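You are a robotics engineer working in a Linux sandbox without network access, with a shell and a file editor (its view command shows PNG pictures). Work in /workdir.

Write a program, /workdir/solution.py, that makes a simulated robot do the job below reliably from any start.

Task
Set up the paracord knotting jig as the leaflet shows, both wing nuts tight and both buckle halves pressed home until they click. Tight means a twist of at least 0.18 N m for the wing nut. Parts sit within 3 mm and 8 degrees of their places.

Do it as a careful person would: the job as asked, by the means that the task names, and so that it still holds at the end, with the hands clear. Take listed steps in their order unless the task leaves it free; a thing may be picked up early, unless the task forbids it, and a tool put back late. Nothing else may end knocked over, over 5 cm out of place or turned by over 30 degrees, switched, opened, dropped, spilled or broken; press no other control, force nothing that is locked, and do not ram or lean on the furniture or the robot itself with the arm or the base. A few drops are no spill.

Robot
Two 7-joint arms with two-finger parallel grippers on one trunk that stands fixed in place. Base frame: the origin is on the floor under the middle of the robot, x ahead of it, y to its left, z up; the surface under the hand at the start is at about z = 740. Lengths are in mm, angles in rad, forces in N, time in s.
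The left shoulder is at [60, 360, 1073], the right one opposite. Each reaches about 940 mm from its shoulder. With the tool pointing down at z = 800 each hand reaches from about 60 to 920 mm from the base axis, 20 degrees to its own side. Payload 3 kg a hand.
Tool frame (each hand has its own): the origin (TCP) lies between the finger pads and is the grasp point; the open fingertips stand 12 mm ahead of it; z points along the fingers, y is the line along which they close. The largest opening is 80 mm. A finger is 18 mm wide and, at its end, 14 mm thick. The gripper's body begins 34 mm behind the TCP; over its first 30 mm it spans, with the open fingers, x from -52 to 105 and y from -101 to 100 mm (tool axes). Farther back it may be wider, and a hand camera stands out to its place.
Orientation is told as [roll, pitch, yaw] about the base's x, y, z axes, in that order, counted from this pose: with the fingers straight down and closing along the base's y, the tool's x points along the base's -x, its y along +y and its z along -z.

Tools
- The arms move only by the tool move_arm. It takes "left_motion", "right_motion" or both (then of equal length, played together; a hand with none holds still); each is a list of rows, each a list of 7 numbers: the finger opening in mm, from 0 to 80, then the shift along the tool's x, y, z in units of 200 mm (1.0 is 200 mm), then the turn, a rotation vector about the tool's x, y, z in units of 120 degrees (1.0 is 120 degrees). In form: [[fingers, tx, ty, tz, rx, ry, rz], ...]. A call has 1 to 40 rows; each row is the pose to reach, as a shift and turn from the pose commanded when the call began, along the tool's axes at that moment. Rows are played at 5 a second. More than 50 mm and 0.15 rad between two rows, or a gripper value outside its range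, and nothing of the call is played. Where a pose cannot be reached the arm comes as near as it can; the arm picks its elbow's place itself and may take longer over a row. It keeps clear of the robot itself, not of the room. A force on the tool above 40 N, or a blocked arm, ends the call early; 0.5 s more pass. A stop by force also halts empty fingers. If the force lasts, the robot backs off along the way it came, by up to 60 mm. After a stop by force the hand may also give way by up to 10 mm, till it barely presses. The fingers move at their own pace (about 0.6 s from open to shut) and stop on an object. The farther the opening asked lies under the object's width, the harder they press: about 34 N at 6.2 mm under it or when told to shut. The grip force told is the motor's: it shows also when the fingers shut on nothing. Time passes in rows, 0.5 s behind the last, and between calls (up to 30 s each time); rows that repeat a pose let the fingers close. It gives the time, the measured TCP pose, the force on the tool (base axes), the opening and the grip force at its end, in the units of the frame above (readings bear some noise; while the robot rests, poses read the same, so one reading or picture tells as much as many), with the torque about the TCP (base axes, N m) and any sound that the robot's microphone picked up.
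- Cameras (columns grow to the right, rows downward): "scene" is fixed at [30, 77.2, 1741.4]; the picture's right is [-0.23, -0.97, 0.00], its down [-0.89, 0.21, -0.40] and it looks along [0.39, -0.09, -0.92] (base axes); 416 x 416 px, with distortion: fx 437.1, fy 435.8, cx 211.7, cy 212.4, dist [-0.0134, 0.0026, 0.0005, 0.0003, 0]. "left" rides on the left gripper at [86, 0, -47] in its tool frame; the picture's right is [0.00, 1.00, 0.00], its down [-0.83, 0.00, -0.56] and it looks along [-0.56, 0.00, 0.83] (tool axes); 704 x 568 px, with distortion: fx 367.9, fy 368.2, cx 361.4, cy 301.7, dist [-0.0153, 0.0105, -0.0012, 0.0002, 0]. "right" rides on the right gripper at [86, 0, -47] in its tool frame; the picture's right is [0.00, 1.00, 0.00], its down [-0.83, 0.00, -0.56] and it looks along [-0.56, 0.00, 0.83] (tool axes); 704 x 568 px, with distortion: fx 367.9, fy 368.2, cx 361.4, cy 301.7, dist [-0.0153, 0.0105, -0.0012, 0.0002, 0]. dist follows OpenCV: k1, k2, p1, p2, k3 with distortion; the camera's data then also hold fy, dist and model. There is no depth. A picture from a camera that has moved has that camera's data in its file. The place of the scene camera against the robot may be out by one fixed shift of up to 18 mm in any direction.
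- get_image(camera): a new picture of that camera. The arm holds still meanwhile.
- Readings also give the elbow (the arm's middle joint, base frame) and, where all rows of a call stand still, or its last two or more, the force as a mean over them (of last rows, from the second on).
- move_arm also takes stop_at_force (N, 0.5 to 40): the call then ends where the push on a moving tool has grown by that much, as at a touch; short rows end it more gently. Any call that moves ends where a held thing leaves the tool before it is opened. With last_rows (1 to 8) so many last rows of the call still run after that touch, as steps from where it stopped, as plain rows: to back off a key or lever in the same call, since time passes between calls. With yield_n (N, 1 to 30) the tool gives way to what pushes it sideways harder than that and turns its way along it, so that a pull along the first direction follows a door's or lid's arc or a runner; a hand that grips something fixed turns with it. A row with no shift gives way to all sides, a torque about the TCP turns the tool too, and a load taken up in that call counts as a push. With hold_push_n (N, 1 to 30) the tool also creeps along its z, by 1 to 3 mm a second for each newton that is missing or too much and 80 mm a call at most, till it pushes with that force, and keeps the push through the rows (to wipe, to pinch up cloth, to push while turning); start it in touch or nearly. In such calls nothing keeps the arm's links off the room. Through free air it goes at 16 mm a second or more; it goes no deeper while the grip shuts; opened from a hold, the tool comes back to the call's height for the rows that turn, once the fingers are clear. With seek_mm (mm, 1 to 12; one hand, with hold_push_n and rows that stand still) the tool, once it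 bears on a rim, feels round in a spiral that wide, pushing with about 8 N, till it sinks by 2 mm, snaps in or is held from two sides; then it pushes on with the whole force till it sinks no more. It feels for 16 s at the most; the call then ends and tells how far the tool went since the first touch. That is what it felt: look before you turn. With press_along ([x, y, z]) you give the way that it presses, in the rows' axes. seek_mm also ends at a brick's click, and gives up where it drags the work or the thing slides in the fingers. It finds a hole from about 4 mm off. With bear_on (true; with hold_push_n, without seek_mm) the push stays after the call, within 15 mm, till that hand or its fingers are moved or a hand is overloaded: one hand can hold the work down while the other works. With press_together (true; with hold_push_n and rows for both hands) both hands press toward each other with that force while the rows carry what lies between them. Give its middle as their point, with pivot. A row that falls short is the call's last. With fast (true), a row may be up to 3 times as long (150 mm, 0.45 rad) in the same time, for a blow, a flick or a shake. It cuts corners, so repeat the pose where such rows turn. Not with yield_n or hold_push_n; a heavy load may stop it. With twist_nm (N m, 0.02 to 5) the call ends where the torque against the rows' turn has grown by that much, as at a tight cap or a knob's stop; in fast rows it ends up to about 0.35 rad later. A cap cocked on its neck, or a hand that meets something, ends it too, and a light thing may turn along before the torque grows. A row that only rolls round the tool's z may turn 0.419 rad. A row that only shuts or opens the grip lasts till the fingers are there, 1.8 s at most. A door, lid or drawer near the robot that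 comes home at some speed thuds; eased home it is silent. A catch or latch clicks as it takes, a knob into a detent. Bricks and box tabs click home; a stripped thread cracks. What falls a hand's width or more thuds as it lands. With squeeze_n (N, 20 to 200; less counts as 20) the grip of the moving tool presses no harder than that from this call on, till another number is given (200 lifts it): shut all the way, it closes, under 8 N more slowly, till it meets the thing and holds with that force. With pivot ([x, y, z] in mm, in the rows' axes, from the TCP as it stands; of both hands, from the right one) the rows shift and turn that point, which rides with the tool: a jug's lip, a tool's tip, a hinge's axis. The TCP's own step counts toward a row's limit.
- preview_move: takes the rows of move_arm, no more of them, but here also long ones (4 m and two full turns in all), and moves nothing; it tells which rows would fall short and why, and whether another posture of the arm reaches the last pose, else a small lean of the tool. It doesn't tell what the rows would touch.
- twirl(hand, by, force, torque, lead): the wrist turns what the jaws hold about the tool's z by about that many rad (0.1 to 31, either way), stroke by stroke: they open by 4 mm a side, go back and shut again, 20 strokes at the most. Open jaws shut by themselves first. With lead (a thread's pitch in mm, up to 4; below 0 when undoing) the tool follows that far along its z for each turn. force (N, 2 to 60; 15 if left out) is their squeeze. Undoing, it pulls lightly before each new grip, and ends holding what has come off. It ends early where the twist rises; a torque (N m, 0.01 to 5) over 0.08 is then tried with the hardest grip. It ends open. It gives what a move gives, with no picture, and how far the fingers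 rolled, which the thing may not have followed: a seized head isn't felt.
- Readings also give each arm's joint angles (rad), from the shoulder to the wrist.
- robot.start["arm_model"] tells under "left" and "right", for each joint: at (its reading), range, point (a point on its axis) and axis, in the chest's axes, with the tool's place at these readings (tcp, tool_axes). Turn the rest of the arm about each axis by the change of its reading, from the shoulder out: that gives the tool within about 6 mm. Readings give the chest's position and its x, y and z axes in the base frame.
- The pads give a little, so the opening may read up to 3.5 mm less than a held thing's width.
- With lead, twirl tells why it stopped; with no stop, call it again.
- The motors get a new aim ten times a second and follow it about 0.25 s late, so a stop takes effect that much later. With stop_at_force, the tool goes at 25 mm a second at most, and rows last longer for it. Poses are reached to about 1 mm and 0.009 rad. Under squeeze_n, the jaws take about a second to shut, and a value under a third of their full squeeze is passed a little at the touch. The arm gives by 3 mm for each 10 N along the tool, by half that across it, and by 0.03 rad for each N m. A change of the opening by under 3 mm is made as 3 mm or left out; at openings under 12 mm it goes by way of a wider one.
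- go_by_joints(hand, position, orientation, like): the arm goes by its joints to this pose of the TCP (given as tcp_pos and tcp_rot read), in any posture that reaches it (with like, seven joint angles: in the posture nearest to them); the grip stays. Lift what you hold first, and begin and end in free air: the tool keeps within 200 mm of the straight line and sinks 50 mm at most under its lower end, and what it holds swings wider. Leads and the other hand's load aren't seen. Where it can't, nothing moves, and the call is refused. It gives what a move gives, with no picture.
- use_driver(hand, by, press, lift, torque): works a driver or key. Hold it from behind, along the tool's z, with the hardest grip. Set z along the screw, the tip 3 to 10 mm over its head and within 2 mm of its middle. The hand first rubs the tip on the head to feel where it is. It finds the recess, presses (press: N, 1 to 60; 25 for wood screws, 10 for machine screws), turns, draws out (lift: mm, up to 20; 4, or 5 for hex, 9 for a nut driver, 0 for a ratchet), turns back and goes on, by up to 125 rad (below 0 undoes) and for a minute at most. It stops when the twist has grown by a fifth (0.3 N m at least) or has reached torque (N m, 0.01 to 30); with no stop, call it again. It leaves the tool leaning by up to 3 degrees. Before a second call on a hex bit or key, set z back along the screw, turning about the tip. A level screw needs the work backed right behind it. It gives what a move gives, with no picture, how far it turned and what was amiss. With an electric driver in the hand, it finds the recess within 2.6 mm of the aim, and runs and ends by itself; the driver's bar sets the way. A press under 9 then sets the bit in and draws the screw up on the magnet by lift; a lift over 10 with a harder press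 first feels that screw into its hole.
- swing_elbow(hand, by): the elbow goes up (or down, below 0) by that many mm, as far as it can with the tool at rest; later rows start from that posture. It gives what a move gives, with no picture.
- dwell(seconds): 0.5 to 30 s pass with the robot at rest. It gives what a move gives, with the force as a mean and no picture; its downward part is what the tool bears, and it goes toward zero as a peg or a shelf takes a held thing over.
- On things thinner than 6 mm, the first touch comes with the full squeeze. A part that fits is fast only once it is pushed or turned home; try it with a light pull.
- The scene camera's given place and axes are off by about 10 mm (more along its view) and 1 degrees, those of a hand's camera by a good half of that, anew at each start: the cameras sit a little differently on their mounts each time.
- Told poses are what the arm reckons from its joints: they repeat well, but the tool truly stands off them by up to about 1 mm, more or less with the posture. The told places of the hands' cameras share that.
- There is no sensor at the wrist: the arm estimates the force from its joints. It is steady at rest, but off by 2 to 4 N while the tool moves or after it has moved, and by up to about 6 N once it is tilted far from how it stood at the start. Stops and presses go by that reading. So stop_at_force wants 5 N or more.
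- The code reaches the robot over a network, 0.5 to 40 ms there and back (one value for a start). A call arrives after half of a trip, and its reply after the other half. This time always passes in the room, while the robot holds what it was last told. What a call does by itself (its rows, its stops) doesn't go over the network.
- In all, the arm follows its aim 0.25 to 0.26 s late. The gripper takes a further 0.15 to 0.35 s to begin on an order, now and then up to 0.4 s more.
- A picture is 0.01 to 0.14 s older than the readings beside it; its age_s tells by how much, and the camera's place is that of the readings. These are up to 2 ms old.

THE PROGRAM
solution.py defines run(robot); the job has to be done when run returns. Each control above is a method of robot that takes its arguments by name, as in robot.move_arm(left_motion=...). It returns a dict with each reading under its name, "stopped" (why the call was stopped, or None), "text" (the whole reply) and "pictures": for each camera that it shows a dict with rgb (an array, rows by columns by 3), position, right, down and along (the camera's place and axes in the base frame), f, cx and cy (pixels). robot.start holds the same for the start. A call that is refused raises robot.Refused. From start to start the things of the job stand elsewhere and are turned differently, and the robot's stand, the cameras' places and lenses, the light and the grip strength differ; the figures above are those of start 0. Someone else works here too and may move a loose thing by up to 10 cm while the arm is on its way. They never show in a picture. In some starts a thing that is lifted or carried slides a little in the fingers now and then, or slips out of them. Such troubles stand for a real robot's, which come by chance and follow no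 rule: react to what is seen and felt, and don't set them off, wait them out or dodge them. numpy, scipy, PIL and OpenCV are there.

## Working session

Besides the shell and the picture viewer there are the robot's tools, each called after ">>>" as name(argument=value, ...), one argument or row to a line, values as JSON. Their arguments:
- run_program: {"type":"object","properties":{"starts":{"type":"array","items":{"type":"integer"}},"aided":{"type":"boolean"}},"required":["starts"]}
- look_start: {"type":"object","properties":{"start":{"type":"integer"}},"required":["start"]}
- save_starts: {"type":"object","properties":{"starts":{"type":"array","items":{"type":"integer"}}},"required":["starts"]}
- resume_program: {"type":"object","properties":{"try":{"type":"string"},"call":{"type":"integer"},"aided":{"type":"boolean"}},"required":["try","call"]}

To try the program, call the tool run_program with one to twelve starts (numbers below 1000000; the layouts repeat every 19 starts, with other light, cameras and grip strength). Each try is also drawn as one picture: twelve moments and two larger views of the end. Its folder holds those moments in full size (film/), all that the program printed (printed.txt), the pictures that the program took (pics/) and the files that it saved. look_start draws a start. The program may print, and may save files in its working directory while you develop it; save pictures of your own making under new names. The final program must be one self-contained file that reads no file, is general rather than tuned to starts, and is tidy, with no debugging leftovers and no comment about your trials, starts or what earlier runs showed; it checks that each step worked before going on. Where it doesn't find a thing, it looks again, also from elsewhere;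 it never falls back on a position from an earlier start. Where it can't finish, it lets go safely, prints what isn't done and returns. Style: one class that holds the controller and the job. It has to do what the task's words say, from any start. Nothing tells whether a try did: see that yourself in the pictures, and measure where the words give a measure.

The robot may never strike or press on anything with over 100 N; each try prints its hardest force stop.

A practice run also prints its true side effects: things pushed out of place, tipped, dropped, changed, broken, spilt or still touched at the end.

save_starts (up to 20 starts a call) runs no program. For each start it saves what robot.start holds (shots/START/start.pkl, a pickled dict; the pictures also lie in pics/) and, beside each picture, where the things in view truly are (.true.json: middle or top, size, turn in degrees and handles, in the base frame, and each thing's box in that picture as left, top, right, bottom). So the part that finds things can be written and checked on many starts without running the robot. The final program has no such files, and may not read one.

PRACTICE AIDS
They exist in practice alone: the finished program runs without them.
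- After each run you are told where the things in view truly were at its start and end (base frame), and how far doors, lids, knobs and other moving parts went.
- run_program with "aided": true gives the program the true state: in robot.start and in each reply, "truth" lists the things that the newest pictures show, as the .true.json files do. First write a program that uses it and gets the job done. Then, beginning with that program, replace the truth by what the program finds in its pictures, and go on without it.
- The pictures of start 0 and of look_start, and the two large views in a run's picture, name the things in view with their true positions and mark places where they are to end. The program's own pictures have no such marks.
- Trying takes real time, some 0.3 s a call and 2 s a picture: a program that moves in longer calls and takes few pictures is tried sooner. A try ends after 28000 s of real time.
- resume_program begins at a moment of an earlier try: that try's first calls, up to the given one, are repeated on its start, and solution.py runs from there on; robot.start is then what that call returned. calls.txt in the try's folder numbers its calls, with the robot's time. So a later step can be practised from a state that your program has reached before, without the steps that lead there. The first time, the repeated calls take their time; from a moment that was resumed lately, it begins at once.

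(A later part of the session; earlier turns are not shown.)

View /workdir/dev/v/a.png

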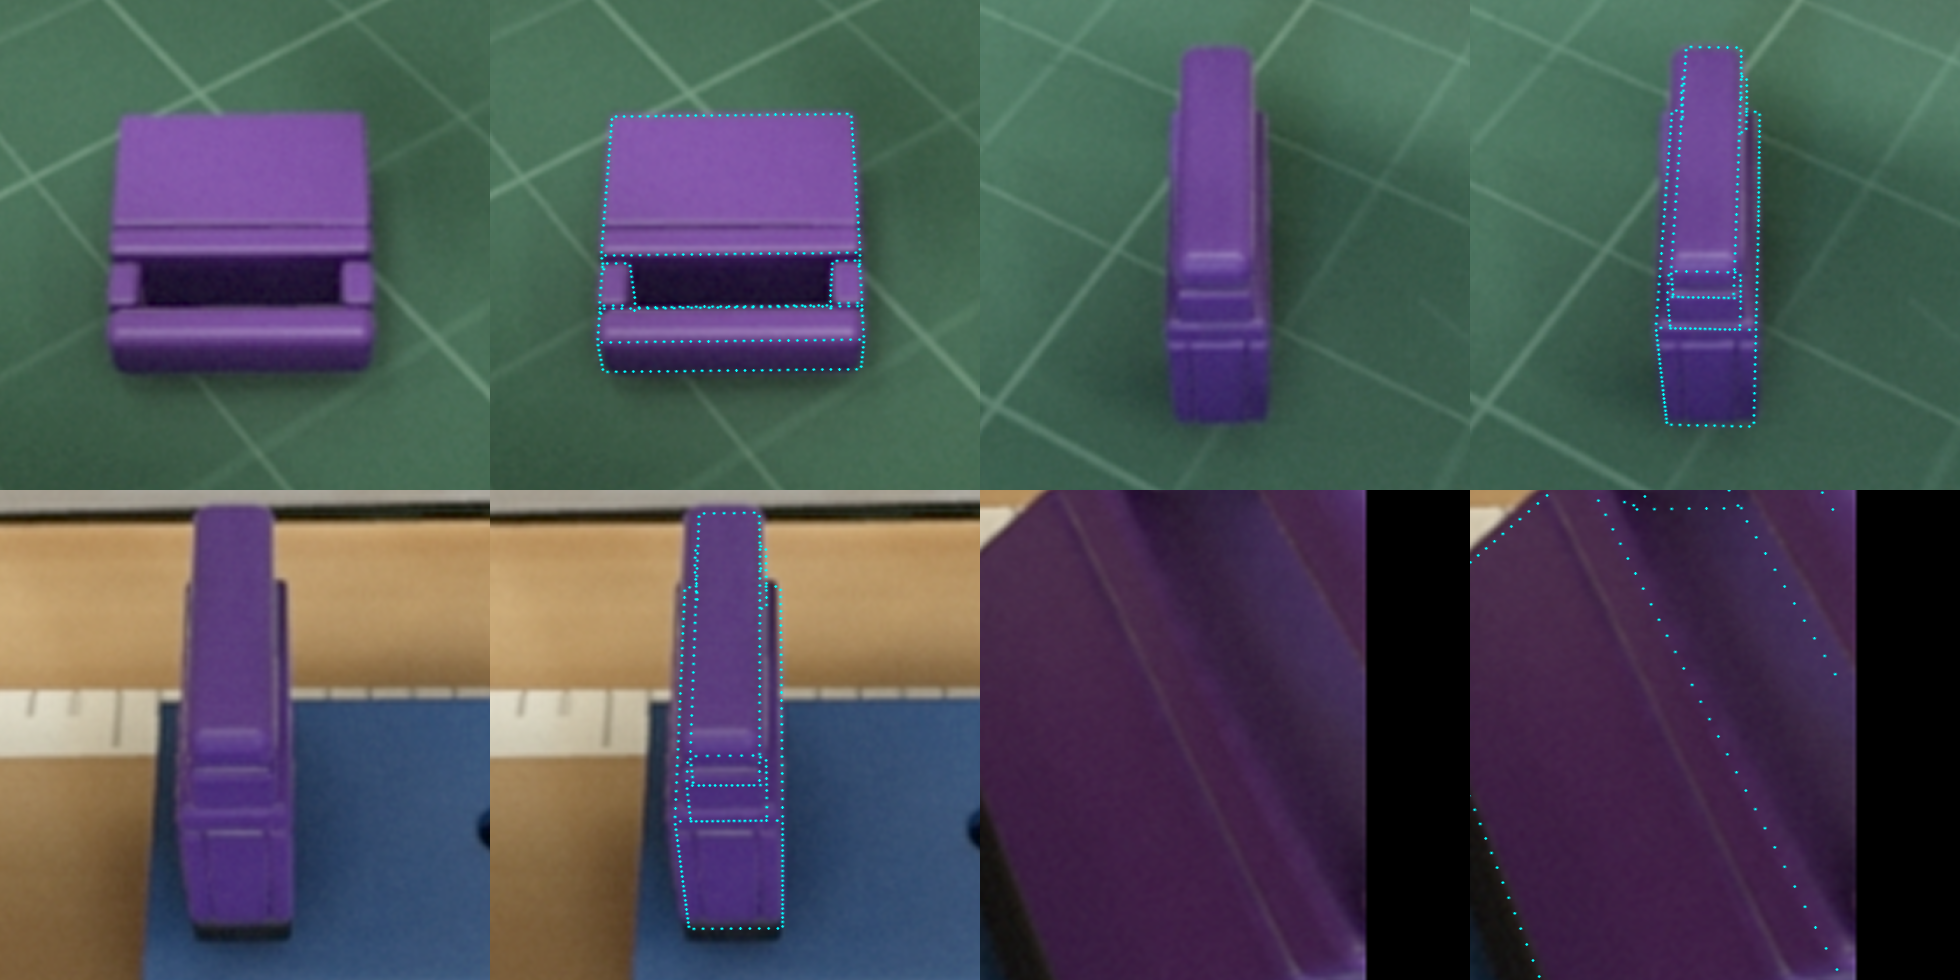

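```bash
cd /workdir && wc -l src/*.py dev/*.py
```

```text
    65 src/a_geom.py
    66 src/b_shape.py
   160 src/c_view.py
   111 src/d_parts.py
    69 src/e_hand.py
    35 src/f_colour.py
   176 src/g_find.py
    91 src/h_space.py
    96 src/i_steps.py
   670 src/j_job.py
    48 dev/ba.py
    49 dev/base.py
    12 dev/build.py
    38 dev/c1.py
    28 dev/c2.py
    11 dev/c3.py
    11 dev/c4.py
    18 dev/c5.py
     8 dev/c6.py
     4 dev/d1.py
    15 dev/e1.py
    40 dev/e2.py
    29 dev/e3.py
    21 dev/e4.py
     9 dev/e5.py
     8 dev/ed.py
    17 dev/f1.py
    27 dev/f2.py
    72 dev/harness.py
    88 dev/lib.py
    29 dev/m1.py
    22 dev/m10.py
    18 dev/m11.py
    10 dev/m2.py
    47 dev/m3.py
    31 dev/m4.py
    10 dev/m5.py
     7 dev/m6.py
    28 dev/m7.py
    24 dev/m8.py
    11 dev/m9.py
    21 dev/p1.py
    15 dev/p2.py
    13 dev/p3.py
    19 dev/see.py
     4 dev/t1.py
     3 dev/t2.py
    11 dev/t3.py
    16 dev/t4.py
    10 dev/t5.py
     9 dev/t6.py
     9 dev/t7.py
     7 dev/t8.py
     9 dev/t9.py
     9 dev/util.py
     7 dev/x1.py
    10 dev/x2.py
     8 dev/x3.py
    12 dev/x4.py
    12 dev/x5.py
     4 dev/x6.py
  2537 total
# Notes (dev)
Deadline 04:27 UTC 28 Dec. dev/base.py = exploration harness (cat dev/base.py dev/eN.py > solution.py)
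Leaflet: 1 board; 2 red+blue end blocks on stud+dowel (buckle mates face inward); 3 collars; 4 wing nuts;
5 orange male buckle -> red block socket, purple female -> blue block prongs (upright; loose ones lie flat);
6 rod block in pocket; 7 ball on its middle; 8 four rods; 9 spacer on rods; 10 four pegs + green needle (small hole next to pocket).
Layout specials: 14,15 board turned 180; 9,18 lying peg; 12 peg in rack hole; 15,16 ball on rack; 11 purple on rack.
Board identical in all layouts (checked to 0.1mm). calibrate() in src/e_hand.py works on all 38 hands with 3 views (yaw 0, .8 + pitch .55; fingers OPEN); dev/cal19.pkl; loaded(i) gives calibrated views.
```

```bash
cd /workdir && cat src/j_job.py | sed -n 1,520p
```

```text
# ---------------------------------------------------------------- the robot and the job

class JigSetter:
    """Sets up the knotting jig. A step that goes wrong raises RuntimeError, and is then tried afresh."""

    def __init__(self, robot):
        self.robot, self.reading = robot, robot.start
        self.hands = [Record(name=name, side=side, mount=np.eye(4), mat=None, held=None)
                      for name, side in (("left", 1), ("right", -1))]
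        for hand in self.hands:
            hand.aim, hand.opening = self.tool(hand), self.read(hand, "gripper_width")
            hand.camera = inverse(hand.aim) @ told_pose(robot.start["pictures"][hand.name])
        self.scene = Record(board=None, leaflet=None, racks=[], mat=None, mat_half=None)
        self.loose, self.fitted, self.mishaps, self.clicked = [], [], [], False

    # ------------------------------------------------------------ arms

    def read(self, hand, what):
        return self.reading[f"{hand.name}_{what}"]

    def tool(self, hand):
        turn = Rotation.from_euler("xyz", self.read(hand, "tcp_rot")).as_matrix()
        return pose(self.read(hand, "tcp_pos"), turn @ TOOL_DOWN)

    def other(self, hand):
        return self.hands[hand is self.hands[0]]

    def play(self, hand, poses, **options):
        """Send the tool through these poses, one a row. Tells whether that was stopped."""
        for first in range(0, len(poses), 40):
            batch = poses[first:first + 40]
            rows = [[hand.opening, *D[:3, 3] / 200, *turn_of(D) / np.radians(120)] for D in inverse(hand.aim) @ batch]
            self.reading = self.robot.move_arm(**{f"{hand.name}_motion": np.array(rows).tolist()}, **options)
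            hand.aim = self.tool(hand) if self.reading["stopped"] or "hold_push_n" in options else batch[-1]
            self.clicked |= bool(re.search("heard.*(snap|click)", self.reading["text"]))
            if self.reading["stopped"]:
                return True
        return False

    def rows(self, hand, targets, speed):
        stops = [hand.aim, *targets]
        return [T for a, b in zip(stops, targets) for T in between(hand.side, a, b, speed / 5, 0.14)]

    def move(self, hand, *targets, speed=220, rest=0, **options):
        """Move through free air, and check that the tool got there."""
        stopped = self.play(hand, self.rows(hand, targets, speed) + [targets[-1]] * rest, **options)
        if stopped or norm(self.tool(hand)[:3, 3] - targets[-1][:3, 3]) > 15:
            hand.aim = self.tool(hand)
            self.mishaps.append((hand.side, targets[-1]))
            raise RuntimeError(f"the {hand.name} hand did not get there: {self.reading['stopped']}")

    def settle(self, hand, target, tolerance=0.7):
        """Bring the tool exactly to a pose nearby."""
        for _ in range(3):
            self.move(hand, target, speed=60, rest=2)
            miss = inverse(target) @ self.tool(hand)
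            if norm(miss[:3, 3]) < tolerance and norm(turn_of(miss)) < 0.009:
                return
            hand.aim = self.tool(hand)

    def rise(self, hand, height, speed=100):
        self.move(hand, moved(hand.aim, Z * height), speed=speed)

    def grip(self, hand, opening):
        hand.opening = float(np.clip(opening, 0, 80))
        self.play(hand, [hand.aim])
        return self.read(hand, "gripper_width")

    def pinches(self, hand):
        """Whether anything keeps the fingers apart."""
        return hand.held is not None and self.read(hand, "gripper_width") > hand.opening + 1

    def holds(self, hand):
        return hand.held is not None and -4.5 < self.read(hand, "gripper_width") - hand.held.width < 2.5

    def obstacles(self, without=None):
        """All that is known to be in the way, as (body, pose)."""
        scene, board = self.scene, self.scene.board
        things = [(RACK, T) for T in scene.racks] + [(STAND, scene.leaflet), (BOARD, board)]
        things += [(body, flat(scene.leaflet[0, 3], board[1, 3], TABLE)) for body in SURROUNDINGS]
        things += [(part.kind.body, board @ part.pose) for part in self.fitted]
        return things + [(part.kind.body, part.pose) for part in self.loose if part is not without]

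    def bulk(self, hand):
        """The hand and its load, as (body, pose in the tool frame)."""
        if hand.held:
            return [(hand_shape(round(hand.held.width)), np.eye(4)), (hand.held.kind.body, hand.held.pose)]
        return [(hand_shape(round(hand.opening)), np.eye(4))]

    def travel(self, hand, goal):
        """Move to the goal by the lowest way on which the hand and its load clear everything."""
        start, idle, side = hand.aim, self.other(hand), hand.side
        obstacles = self.obstacles() + [(body, idle.aim @ at) for body, at in self.bulk(idle)]
        room = lambda T: min(gaps(body, T @ at, obstacles).min() for body, at in self.bulk(hand))
        ends = [(T[:2, 3], room(T) - 1, stretch(side, T) - 1) for T in (start, goal)]
        wanted = lambda T: min(18, *(gap + 0.1 * norm(T[:2, 3] - place) for place, gap, _ in ends))
        least = lambda T: min(ARM_FOLDED + 20, *(length + 0.2 * norm(T[:2, 3] - place) for place, _, length in ends))
        ways = [[start, goal]]
        for back in (0, 80, 160, -80):
            for rise in (0, 30, 60, 100, 150):
                z = max(start[2, 3], goal[2, 3]) + rise
                up, over = (moved(T, Z * (z - T[2, 3])) for T in (start, goal))
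                x = max(up[0, 3], over[0, 3]) - back
                ways.append([start, up, *(moved(T, X * (x - T[0, 3]) * (back < 0 or x < T[0, 3])) for T in (up, over)),
                             over, goal])
        for way in ways if room(goal) > -1 else []:
            poses = [off_shoulder(side, T, least(T)) for a, b in zip(way, way[1:]) if not np.allclose(a, b)
                     for T in between(side, a, b, 33, 0.135)]
            if all(room(T) >= wanted(T) for T in poses):
                return self.move(hand, *poses or [goal])
        self.mishaps.append((side, goal))
        raise RuntimeError(f"no clear way for the {hand.name} hand")

    def park(self, hand):
        """Take the hand out of the way, and put its arm back into an easy posture."""
        place = tool_pose((320, hand.side * 500, 1050))
        if norm(hand.aim[:3, 3] - place[:3, 3]) > 1:
            self.travel(hand, place)
            self.reading = self.robot.go_by_joints(hand=hand.name, position=place[:3, 3].tolist(),
                                                   orientation=[0, 0, 0], like=[0, -0.6, 0, 2.6, 0, 1.0, 0])

    # ------------------------------------------------------------ looking

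    def look(self, hand, opening=None):
        """A picture from the hand's camera, once the arm has come to rest and the fingers are at this opening."""
        hand.opening = opening or hand.opening
        self.play(hand, [hand.aim] * (6 if abs(hand.opening - self.read(hand, "gripper_width")) > 10 else 2))
        picture = self.robot.get_image(camera=hand.name)["pictures"][hand.name]
        tool = pose(self.tool(hand)[:3, 3], told_pose(picture)[:3, :3] @ hand.camera[:3, :3].T)
        view = make_view(picture, tool @ hand.camera, hand.mount)
        view.tool, view.opening = tool, self.read(hand, "gripper_width")
        view.blockers = [(finger_cover(round(view.opening)), tool)]
        mat = mat_colour(view.image)
        view.mat = hand.mat = hand.mat if mat is None else mat
        return view

    def look_at(self, hand, point, distance, yaw=0.0, lean=0.0):
        camera = tool_pose((0, 0, 0), yaw, lean) @ hand.camera
        self.travel(hand, tool_pose(point - distance * camera[:3, 2] - camera[:3, 3], yaw, lean))
        return self.look(hand, 80)

    def find_board(self):
        """Look over the bench with both hands till the board and the leaflet behind it are found."""
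        scene, grid = self.scene, make_grid((250, -600), (1000, 600), 4)
        for ahead in (450, 560, 380):
            views = []
            for hand in self.hands:
                self.move(hand, tool_pose((ahead, 25 + hand.side * 190, 1090), lean=-0.3))
                views.append(self.look(hand, 80))
                hand.mount = seat_camera(views[-1])
            score, scene.board = find_slabs(views, BOARD, "light wood", grid, TABLE + BOARD_HEIGHT, 2 * BOARD_HALF)[0]
            scene.leaflet = find_leaflet(views, scene.board)
            self.note("found", score, backing(views, LEAFLET, scene.leaflet), scene.leaflet[:3, 3])
            if score > 0.25 and backing(views, LEAFLET, scene.leaflet) > 0.17:
                return views
        raise RuntimeError("the board and the leaflet were not found")

    def get_bearings(self):
        """Gauge both cameras on the board, and find everything on the bench."""
        scene, views = self.scene, self.find_board()
        for hand, first in zip(self.hands, list(views)):
            self.park(self.other(hand))
            spot = scene.board[:3, 3] + Y * hand.side * 70
            near = [self.look_at(hand, spot, 220, *angles) for angles in ((0, 0), (0.8, 0), (0, -0.55))]
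            hand.mount, scene.board = calibrate(near, scene.board)
            first.camera = first.told @ hand.mount
            views += self.survey_side(hand)
        scene.leaflet = find_leaflet(views, scene.board)
        grid = make_grid(scene.board[:2, 3] - (450, 650), scene.board[:2, 3] + (450, 650), 4)
        scene.mat, scene.mat_half = find_mat(views, grid, TABLE)
        self.take_stock(views)

    def survey_side(self, hand, shift=0.0):
        """Pictures from above of the hand's half of the bench."""
        views = []
        for x, y in ((-130, 40), (-130, 300), (60, 330)):
            place = self.scene.board[:2, 3] + (x + shift, hand.side * (y - shift))
            self.travel(hand, tool_pose((*place, 970), lean=-0.42))
            views.append(self.look(hand, 80))
        return views

    def take_stock(self, views, thorough=False):
        """Find the racks and the parts that are still loose."""
        scene, middle = self.scene, self.scene.board[:2, 3]
        for view in views:
            view.blockers.append((LEAFLET, scene.leaflet))
        racks = find_slabs(views, RACK, "dark wood", make_grid(middle - (330, 520), middle + (280, 520), 4),
                           scene.board[2, 3], 2 * RACK_HALF)
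        scene.racks = [T for score, T in racks[:2] if score > 0.42]
        self.loose = []
        for name in SEARCH_ORDER:
            self.search(views, KINDS[name], middle, (330, 520), thorough)

    def missing(self, kind):
        held = [hand.held for hand in self.hands if hand.held]
        return kind.count - sum(part.kind is kind for part in self.loose + self.fitted + held)

    def search(self, views, kind, middle, half, thorough):
        """Look for the missing parts of one kind within this distance of the middle."""
        scene, grid = self.scene, make_grid(middle - half, middle + half, 2)
        region = inside(scene.mat, scene.mat_half + 70, grid.places)
        region &= ~inside(scene.leaflet @ pose((90, 0, 0)), (90, 212), grid.places)
        fitted = [Record(kind=part.kind, pose=scene.board @ part.pose) for part in self.fitted]
        if self.missing(kind):
            self.loose += find_parts(views, kind, self.missing(kind), grid, scene, region, self.loose + fitted, thorough)

    def confirm(self, view, part):
        """Find the part afresh in a near view. Tells whether it still lies as it was thought to."""
        ground = part.pose @ inverse(part.way.pose)
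        yaws = yaw_of(ground) + (np.array([0, -0.1, 0.1]) if part.way.period else np.zeros(1))
        ways = [part.way] if part.way.upright else [way for way in part.kind.rests if not way.upright]
        fit = max((lay([view], part.kind, way, *ground[:3, 3], yaws, 5) for way in ways), key=lambda fit: fit.score)
        self.note("confirm", fit.score, (fit.pose - part.pose)[:2, 3], fit.way is part.way)
        if fit.score > 0.3:
            same = part.way.rolled or not fit.way.rolled
            part.way = part.way if same else fit.way
            part.pose = fit.pose @ inverse(fit.way.pose) @ part.way.pose
            return same
        self.loose = [other for other in self.loose if other is not part]
        self.search([view], part.kind, part.pose[:2, 3], (150, 150), True)
        return False

    def gauge_load(self, hand, view, doubt=0.0):
        """Measure how the part sits in the fingers; it may have slid.

        One view tells depth poorly, so along its line of sight a small shift is not believed, unless in doubt."""
        held, tool, body = hand.held, view.tool, hand.held.kind.body
        near = Record(**{**vars(view), "blockers": [(fingers(view.opening), tool)]})
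        slack = np.array([1.0 + doubt, 0.4, 1.0 + doubt, 0.004, 0.008 + doubt / 100, 0.004])
        if held.kind.name == "wing nut" and held.way.upright:
            spins = [held.pose @ flat(0, 0, 0, angle) for angle in np.arange(-12, 13) * 0.04]
            held.pose, slack[5] = max(spins, key=lambda T: support(near, body, tool @ T)[0]), 0.03
        fits = [refine([near], body, tool @ held.pose, tool, slack, (5, 4, 3, 2, 1.5))]
        tries = [tool @ pose(turn=Y * angle) @ held.pose for angle in np.arange(-10, 11) * 0.04]
        fits += [refine([near], body, T, tool, slack * [1, 1, 1, 1, 3, 1])
                 for _, T in sweep(near, body, tries, 12, tool[:3, [0, 2]].T, 1.5)[:3]]
        scores = [support(near, body, T)[0] - 0.12 * (T is not fits[0]) for T in fits]
        fit = fits[np.argmax(scores)]
        shift = (fit @ inverse(held.pose) - tool)[:3, 3]
        sight = unit(apply(fit, held.way.core.mean(0)) - view.camera[:3, 3])
        across = shift - (shift @ sight) * sight
        depth = (shift @ sight) - (norm(across) > 0.9) * sight[2] * across[2] / (1 - sight[2] ** 2)
        self.note("load", max(scores), inverse(tool) @ fit @ inverse(held.pose), depth)
        if max(scores) > 0.25:
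            held.pose = inverse(tool) @ moved(fit, -sight * depth * (abs(depth) < 4 and not doubt))
        view.blockers.append((body, tool @ held.pose))

    def gauge_board(self, view):
        """Measure where the board is now; it is light, and slides."""
        known, blockers = self.scene.board, list(view.blockers)
        for span, angles in ((4, [0]), (40, np.arange(-12, 13) * 0.012)):
            for _, T in sweep(view, BOARD, [known @ flat(0, 0, 0, angle) for angle in angles], span, blur=1.5)[:3]:
                view.blockers = blockers + [(part.kind.body, T @ part.pose) for part in self.fitted]
                fit = refine([view], BOARD, T, T, [3, 3, 0, 0, 0, 0.01])
                score = support(view, BOARD, fit)[0]
                view.blockers = blockers
                self.note("board", score, inverse(known) @ fit)
                if score > 0.45:
                    self.scene.board = fit
                    return
        raise RuntimeError("the board is not where it was")

    def gauge_base(self, view, step):
< truncated 46 characters >es on, as this view shows it."""
        self.gauge_board(view)
        base, board = self.base(step), self.scene.board
        view.blockers += [(part.kind.body, board @ part.pose) for part in self.fitted if part is not base]
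        view.blockers += [(BOARD, board)] * (base is not None)
        body = base.kind.body if base else only(BOARD, norm(BOARD.points - step.place[:3, 3]) < 85)
        T = board @ base.pose if base else board
        fit = refine([view], body, T, T @ pose(step.place[:3, 3]), [1.0, 1.0, 0.3, 0, 0, 0.01 if base else 0.002])
        score = support(view, body, fit)[0]
        self.note("base", score, inverse(T @ step.place) @ fit @ step.place, view)
        return fit if score > 0.25 else T

    def shows(self, view, part):
        """How well the view bears out that a fitted part is in its place; None where too little of it is in sight."""
        board, kind = self.scene.board, part.kind
        others = [(other.kind.body, board @ other.pose) for other in self.fitted if other is not part]
        view = Record(**{**vars(view), "blockers": view.blockers[:1] + others + [(BOARD, board)]})
        fit = refine([view], kind.body, board @ part.pose, board @ part.pose, [1, 1, 0.5, 0.01, 0.01, 0.05 * (kind.period > 0)])
        score, share = support(view, kind.body, fit)
        self.note("shows", kind.name, score, share, inverse(board @ part.pose) @ fit, view)
        return score if share > 0.25 else None

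    def base(self, step):
        return next((part for part in self.fitted if part.kind.name == step.base), None)

    def goal(self, step):
        """The part's place in the board's frame."""
        return self.base(step).pose @ step.place if self.base(step) else step.place

    # ------------------------------------------------------------ planning

    def hold(self, hand, grip, poses, obstacles, rooms=FINGER_ROOMS, limit=np.inf):
        """The easiest way to come down on a part with this grip, at one of these poses of the part.

        Its cost is infinite where none is in reach and leaves room for the hand."""
        best, options = Record(cost=limit, hand=hand, grip=grip), []
        for T in poses:
            tool = T @ grip.pose
            cost = max(strain(hand.side, tool), strain(hand.side, moved(tool, Z * HOVER))) + 3 * abs(grip.lean)
            for side, U in self.mishaps:
                likeness_ = np.exp(-norm((U - tool)[:2, 3]) / 40 - norm(turn_of(inverse(U) @ tool)) / 0.3)
                cost += 8 * likeness_ * (side == hand.side)
            options.append((cost, T, tool))
        for cost, T, tool in sorted(options, key=lambda option: option[0]):
            for opening in np.minimum(grip.width + np.array(rooms), 80):
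                room = gaps(hand_shape(round(opening)), tool, obstacles) if cost < best.cost else np.zeros(1)
                total = cost + 4 * np.exp(-room / 4).sum()
                if room.min() > 1.5 and total < best.cost:
                    best.cost, best.pose, best.opening = total, T, opening
        best.cost = best.cost if best.cost < limit else np.inf
        return best

    def screwing(self, hand, grip, T, obstacles):
        """The hand on a nut at this pose, turned to where a half turn of it can begin."""
        middle = attitude(hand.side, T @ grip.pose)[1]
        stroke = [self.hold(hand, grip, [T @ flat(0, 0, 0, angle - middle)], obstacles, [WING_ROOM])
                  for angle in np.linspace(np.pi / 2, -np.pi / 2, 9)]
        return Record(**{**vars(stroke[0]), "cost": max(option.cost for option in stroke)})

    def fittings(self, step):
        """The ways to hold the step's part at its place, cheapest first."""
        kind, T = step.kind, self.scene.board @ self.goal(step)
        grips, obstacles = fitting_grips(kind, UPRIGHT_GRIPS[kind.name][1]), nearby(self.obstacles(), T)
        if kind.name == "wing nut":
            options = [self.screwing(hand, grips[0], T, obstacles) for hand in self.hands]
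        else:
            options = [self.hold(hand, grip, T @ turns(kind.period), obstacles, [9.0])
                       for hand in self.hands for grip in grips]
        options = [option for option in options if option.cost < np.inf]
        for option in options:
            option.turn = inverse(T) @ option.pose
            option.cost += 3 * abs(option.grip.lean) + 1.5 * (option.grip.place != grips[0].place)
        return sorted(options, key=lambda option: option.cost)

    def cheapest(self, part, options, obstacles):
        """The best of these ways (cost so far, hand, grip, details) to take the part."""
        best, poses = Record(cost=np.inf), part.pose @ turns(part.way.period)
        obstacles = nearby(obstacles, part.pose) + [(part.kind.body, part.pose)]
        for cost, hand, grip, details in options:
            if cost < best.cost:
                plan = self.hold(hand, grip, poses, obstacles, limit=best.cost - cost)
                if plan.cost < np.inf:
                    best = Record(**{**vars(plan), "cost": cost + plan.cost, "fitting": None, "tilt": 0.0, **details})
                    best.part, best.turn = part, inverse(part.pose) @ plan.pose
        return best

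    def plan_pick(self, part, fittings, obstacles):
        """The cheapest way to take the part so that it can be fitted: as it stands, handed over, or stood up first."""
        kind, way = part.kind, part.way
        if way.upright:
            options = [(f.cost, f.hand, upright_grip(kind, f.grip.place, f.grip.lean, f.grip.flip, way.seat), {"fitting": f})
                       for f in fittings]
        elif kind.name == "wing nut":
            options = [(14 * tilt ** 2, hand, grip, {"tilt": tilt})
                       for hand in self.hands for grip, tilt in tipping_grips(way) if not way.rolled]
        else:
            clear = CROSSWISE_GRIPS[kind.name][0][1] + 27 * ("buckle" not in kind.name)
            options = [(f.cost + 0.5 * rank, self.other(f.hand), grip, {"fitting": f})
                       for f in fittings if f.grip.place[1] > clear and abs(f.grip.lean) < 0.2
                       for rank, grip in enumerate(giving_grips(kind))]
        return self.cheapest(part, options, obstacles)

    def plan_carry(self, part, obstacles):
        """The cheapest way to take the part just to put it down elsewhere."""
        grips = carrying_grips(part.kind, part.way)
        return self.cheapest(part, [(20 * abs(grip.skew), hand, grip, {}) for grip in grips for hand in self.hands], obstacles)

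    def free_places(self, kind, way, obstacles):
        """Poses for a part on open ground of the mat or between the end blocks, the roomiest and nearest first."""
        scene = self.scene
        grid = make_grid(scene.board[:2, 3] - 450, scene.board[:2, 3] + 450, 5)
        shelf = inside(scene.board @ pose((-51, -12, 0)), (50, 37), grid.places)
        free = inside(scene.mat, scene.mat_half - 10, grid.places)
        free &= ~inside(scene.leaflet @ pose((200, 0, 0)), (210, 220), grid.places)
        for body, T in obstacles:
            if not any(body is other for other in SURROUNDINGS):
                free &= ~covers(body, T, grid.places, 0) | shelf & (body is BOARD)
        room = cv2.distanceTransform(free.astype(np.uint8), cv2.DIST_L2, 3) * grid.step
        places, options = grid.places[::4, ::4][free[::4, ::4]], []
        heights = scene.board[2, 3] - BOARD_HEIGHT * ~shelf[::4, ::4][free[::4, ::4]]
        for yaw in np.arange(12 if way.period else 1) * np.pi / 6:
            footprint = apply(flat(0, 0, 0, yaw) @ way.pose, kind.body.sparse[::3])[:, :2]
            clear = sample(room, (places[:, None] + footprint - grid.places[0, 0]) / grid.step)[..., 0].min(1)
            options += [(norm(place - (430, 0)) / 200 + 3 * np.exp(-gap / 25), flat(*place, z, yaw) @ way.pose)
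                        for place, z, gap in zip(places, heights, clear) if gap > 12]
        return [T for _, T in sorted(options, key=lambda option: option[0])]

    def plan_put(self, plan, fittings, obstacles):
        """Where to set the part down so that it can be taken again for fitting. A nut is let go of at a tilt."""
        kind, way, best = plan.part.kind, plan.part.way, Record(cost=np.inf)
        way = kind.standing if plan.tilt or way.upright else kind.lying if way.rolled else way
        let_go = pose(Z * 7 * np.sin(plan.tilt), Y * plan.tilt)
        for count, T in enumerate(self.free_places(kind, way, obstacles)[:3000]):
            spins = turns(2 * np.pi if way.period else 0)
            put = self.hold(plan.hand, plan.grip, T @ spins @ let_go, nearby(obstacles, T), [plan.opening - plan.grip.width],
                            best.cost - 2)
            if put.cost < np.inf:
                put.part = Record(kind=kind, way=way, pose=T)
                put.cost += self.plan_pick(put.part, fittings, obstacles).cost if fittings else 0
                best = min(best, put, key=lambda option: option.cost)
            if best.cost < 8 + count / 40:
                break
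        if best.cost == np.inf:
            raise RuntimeError(f"there is no place to put the {kind.name} down")
        return best

    def plan_fetch(self, step):
        """What to pick up next for this step, and where to put it down if it cannot be fitted from that grip."""
        fittings, parts = self.fittings(step), [part for part in self.loose if part.kind is step.kind]
        if not fittings or not parts:
            raise RuntimeError(f"the {step.kind.name} was not found" if fittings else "its place cannot be reached")
        plan = min((self.plan_pick(part, fittings, self.obstacles(part)) for part in parts), key=lambda p: p.cost)
        detour = fittings[0].cost + (12 if step.kind.name == "wing nut" else 6)
        if plan.cost > detour + 2:
            carry = min((self.plan_carry(part, self.obstacles(part)) for part in parts), key=lambda p: p.cost)
            plan = carry if carry.cost + detour < plan.cost else plan
        if plan.cost == np.inf:
            raise RuntimeError(f"the {step.kind.name} cannot be reached")
        if plan.fitting is None:
            plan.put = self.plan_put(plan, fittings, self.obstacles(plan.part))
        return plan

    # ------------------------------------------------------------ handling

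    def pick(self, plan):
        """Take the part, after a last look at it. Tells False if it is not where it was."""
        hand, part, grip = plan.hand, plan.part, plan.grip
        self.park(self.other(hand))
        hand.opening = min(hand.opening, plan.opening)
        self.travel(hand, moved(part.pose @ plan.turn @ grip.pose, Z * HOVER))
        if not self.confirm(self.look(hand, plan.opening), part):
            return False
        target = part.pose @ plan.turn @ grip.pose
        self.settle(hand, moved(target, Z * 30))
        if self.play(hand, self.rows(hand, [target], 25), stop_at_force=9) and self.tool(hand)[2, 3] > target[2, 3] + 1.5:
            self.mishaps.append((hand.side, target))
            raise RuntimeError(f"the fingers met something on the way to the {part.kind.name}")
        self.loose = [other for other in self.loose if other is not part]
        self.take(hand, part, part.pose @ plan.turn, grip)
        self.rise(hand, 22, speed=40)
        self.rise(hand, 30)
        if not self.holds(hand) and self.pinches(hand):
            self.lower(hand, target, overshoot=0)
        self.check_load(hand)
        return True

    def take(self, hand, part, T, grip):
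        """Shut the fingers on the part at this pose."""
        slip = (inverse(self.tool(hand)) @ T @ grip.pose)[:3, 3] * (1, 0, 1)
        self.grip(hand, grip.width - 9)
        hand.held = Record(kind=part.kind, way=part.way, pose=moved(inverse(grip.pose), slip), width=grip.width, grip=grip)
        self.check_load(hand)

    def put_down(self, put):
        hand = put.hand
        target = put.pose @ inverse(hand.held.pose)
        self.travel(hand, moved(target, Z * 45))
        self.check_load(hand)
        self.settle(hand, moved(target, Z * 12))
        self.lower(hand, moved(target, Z * 0.5), overshoot=0)
        self.release(hand, put.opening)
        self.loose.append(put.part)
        self.rise(hand, 60)

    def hand_over(self, taker, grip):
        """Pass a part that was taken lying to the other hand, which takes it by its head."""
        giver = self.other(taker)
        part = giver.held
        self.travel(giver, tool_pose((max(self.scene.board[0, 3] - 130, 410), 0, 940), taker.side * np.pi / 2, 0.87))
        self.check_load(giver)
        self.gauge_load(giver, self.look(giver))
        T = min((self.tool(giver) @ part.pose @ turn for turn in turns(np.pi)),
                key=lambda T: strain(taker.side, T @ grip.pose))
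        taker.opening = grip.width + 12
        self.travel(taker, T @ grip.pose @ pose(-Z * 70))
        self.settle(taker, T @ grip.pose @ pose(-Z * 25))
        self.move(taker, T @ grip.pose, speed=25, stop_at_force=9)
        self.take(taker, Record(kind=part.kind, way=part.kind.standing), T, grip)
        self.release(giver, part.width + 14)
        self.move(giver, giver.aim @ pose(-Z * 80), speed=100)
        self.park(giver)
        self.check_load(taker)

    def check_load(self, hand):
        if not self.holds(hand):
            self.note("width", self.read(hand, "gripper_width"), hand.held.width, self.tool(hand)[:3, 3])
            raise RuntimeError(f"the {hand.held.kind.name} does not sit in the {hand.name} hand")

    def release(self, hand, opening):
        self.grip(hand, opening)
        hand.held = None

    def lower(self, hand, target, overshoot=3.0, force=7):
        """Let the tool down to the target until it meets something. Tells how far above the target it stays."""
        self.play(hand, self.rows(hand, [moved(target, -Z * overshoot)], 15), stop_at_force=force)
        return self.tool(hand)[2, 3] - target[2, 3]

    def press(self, hand, force, rows, **options):
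        """Press straight down with this force."""
        down = hand.aim[:3, :3].T @ -Z
        self.play(hand, [hand.aim] * rows, hold_push_n=force, press_along=down.tolist(), **options)

    def feel(self, hand, target):
        """Feel round for the hole while pressing down, and go in. Tells how far above the target the tool stays."""
        self.press(hand, 9, 3, seek_mm=2.5)
        return self.tool(hand)[2, 3] - target[2, 3]

    def line_up(self, hand, step, turn):
        """Bring the held part right over its place. Gives the tool's pose for the part in place."""
        target = self.scene.board @ self.goal(step) @ turn @ inverse(hand.held.pose)
        self.travel(hand, moved(target, Z * (step.entry + 20)))
        self.check_load(hand)
        view = self.look(hand)
        self.gauge_load(hand, view)
        target = self.gauge_base(view, step) @ step.place @ turn @ inverse(hand.held.pose)
        self.settle(hand, moved(target, Z * (step.entry + 4)), 0.5)
        return target
```

```bash
cd /workdir && cat src/j_job.py | sed -n 520,670p; sed -n 255,262p src/j_job.py
```

```text
        return target

    def insert(self, hand, step, turn):
        """Put the held part in its place."""
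        for _ in range(3):
            target = self.line_up(hand, step, turn)
            short = self.lower(hand, target)
            self.note("lower", short, (inverse(target) @ self.tool(hand))[:3, 3])
            for _ in range(2):
                if short > step.rest:
                    short = self.feel(hand, target)
                    self.note("feel", short, (inverse(target) @ self.tool(hand))[:3, 3])
            if short <= step.rest:
                return target
            self.rise(hand, step.entry + 15 - short, speed=40)
        raise RuntimeError(f"the {step.kind.name} does not go into its place")

    def twist(self, hand, start, angle, **options):
        """Turn the nut on to this angle from the start of the stroke. Tells whether it got tight."""
        end = start @ pose(Z * angle / (2 * np.pi) * PITCH, Z * angle)
        while self.play(hand, self.rows(hand, [end], 50), twist_nm=TIGHT, **options):
            firm = self.play(hand, [hand.aim @ pose(turn=Z * 0.03 * i) for i in range(1, 16)], twist_nm=TIGHT)
            self.note("twist", firm, attitude(hand.side, self.tool(hand))[1])
            if firm or attitude(hand.side, hand.aim)[1] < attitude(hand.side, end)[1]:
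                return firm
        return False

    def screw_down(self, hand, step, fitting):
        """Run the nut down its stud by half turns till it is tight."""
        start, tight = hand.aim, False
        for stroke in range(24):
            tight = self.twist(hand, start, np.pi, **{"hold_push_n": 4} if stroke == 0 else {})
            self.release(hand, fitting.opening)
            if tight:
                break
            if stroke % 4 == 0:
                start = self.gauge_base(self.look(hand), step) @ step.place @ fitting.turn @ fitting.grip.pose
            self.move(hand, start, rest=1)
            self.settle(hand, start)
            self.take(hand, Record(kind=step.kind, way=step.kind.standing), start @ inverse(fitting.grip.pose), fitting.grip)
        self.note("strokes", stroke, tight)
        if not tight:
            raise RuntimeError("the wing nut does not get tight")

    def click_home(self, hand, target):
        """Press a buckle half onto its mate till it clicks, and take the load off again."""
        for force in (18, 30):
            if not self.clicked:
                self.press(hand, force, 6)
                self.note("press", force, self.clicked, self.tool(hand)[2, 3] - target[2, 3], self.read(hand, "contact_force"))
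        self.press(hand, 2, 6)
        self.note("unload", self.tool(hand)[2, 3] - target[2, 3], self.read(hand, "contact_force"))
        if not self.clicked:
            raise RuntimeError(f"the {hand.held.kind.name} does not click")

    # ------------------------------------------------------------ the job

    def fetch(self, step):
        """Get a part for this step into a hand, upright. Gives the way to fit it."""
        for _ in range(8):
            plan = self.plan_fetch(step)
            self.note("plan", plan)
            if not self.pick(plan):
                continue
            if plan.fitting is None:
                self.put_down(plan.put)
                continue
            if not plan.part.way.upright:
                self.hand_over(plan.fitting.hand, plan.fitting.grip)
            return plan.fitting
        raise RuntimeError(f"no {step.kind.name} could be taken")

    def do_step(self, step):
        fitting = self.fetch(step)
        hand, self.clicked = fitting.hand, False
        target = self.insert(hand, step, fitting.turn)
        if "buckle" in step.kind.name:
            self.click_home(hand, target)
        if step.kind.name == "wing nut":
            self.screw_down(hand, step, fitting)
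            fitting.turn = flat(0, 0, 0, yaw_of(inverse(self.scene.board) @ self.tool(hand) @ inverse(fitting.grip.pose)))
        else:
            self.release(hand, fitting.opening)
        self.fitted.append(Record(kind=step.kind, pose=self.goal(step) @ fitting.turn, step=step))
        self.rise(hand, 55)
        view = self.look(hand)
        self.gauge_board(view)
        self.shows(view, self.fitted[-1])

    def inspect(self):
        """Look at the whole jig from both ends."""
        for hand in self.hands:
            self.park(self.other(hand))
            for aside, lean in ((150, 0), (60, -0.4)):
                view = self.look_at(hand, self.scene.board[:3, 3] + (0, hand.side * aside, 30), 230, 0, lean)
                self.gauge_board(view)
                for part in self.fitted:
                    self.shows(view, part)

    def free_hands(self):
        """Draw both hands back from what they touch, and set down what they hold."""
        for hand in sorted(self.hands, key=self.holds):
            hand.aim, width = self.tool(hand), self.read(hand, "gripper_width")
            if self.holds(hand) or self.pinches(hand) and hand.aim[2, 3] > TABLE + 60 and not self.other(hand).held:
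                hand.held.width, hand.held.pose = width, inverse(hand.held.grip.pose)
                self.play(hand, self.rows(hand, [moved(hand.aim, Z * 50)], 40), stop_at_force=12)
            else:
                self.release(hand, max(width + 4, hand.held.width + 6) if hand.held else hand.opening)
                if hand.aim[2, 3] < TABLE + 250:
                    self.play(hand, self.rows(hand, [hand.aim @ pose(-Z * 50)], 40), stop_at_force=12)
        for hand in sorted(self.hands, key=self.holds):
            if self.holds(hand):
                plan = Record(hand=hand, part=hand.held, grip=hand.held.grip, opening=hand.held.grip.width + 10, tilt=0.0)
                self.put_down(self.plan_put(plan, [], self.obstacles()))
            hand.held = None
            self.park(hand)

    def recover(self, failures):
        """Empty the hands and look for all the loose parts again, each time from other places."""
        self.free_hands()
        views = []
        for hand in self.hands:
            self.park(self.other(hand))
            views += self.survey_side(hand, (0, -35, 15, -70)[failures % 4])
            self.gauge_board(views[-3])
        self.take_stock(views, failures > 1)

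    def open_steps(self):
        return [step for step in STEPS if not any(part.step is step for part in self.fitted)]

    def run(self):
        self.get_bearings()
        failures = 0
        while self.open_steps() and failures < 5:
            try:
                if failures:
                    self.recover(failures)
                self.do_step(self.open_steps()[0])
                failures = 0
                if not self.open_steps():
                    self.inspect()
            except (RuntimeError, self.robot.Refused) as trouble:
                print(f"Trying again: {trouble}")
                failures += 1
        self.free_hands()
        for step in self.open_steps():
            print(f"Not done: the {step.kind.name} is not fitted")


def run(robot):
    JigSetter(robot).run()
                score = support(view, BOARD, fit)[0]
                view.blockers = blockers
                self.note("board", score, inverse(known) @ fit)
                if score > 0.45:
                    self.scene.board = fit
                    return
        raise RuntimeError("the board is not where it was")
```

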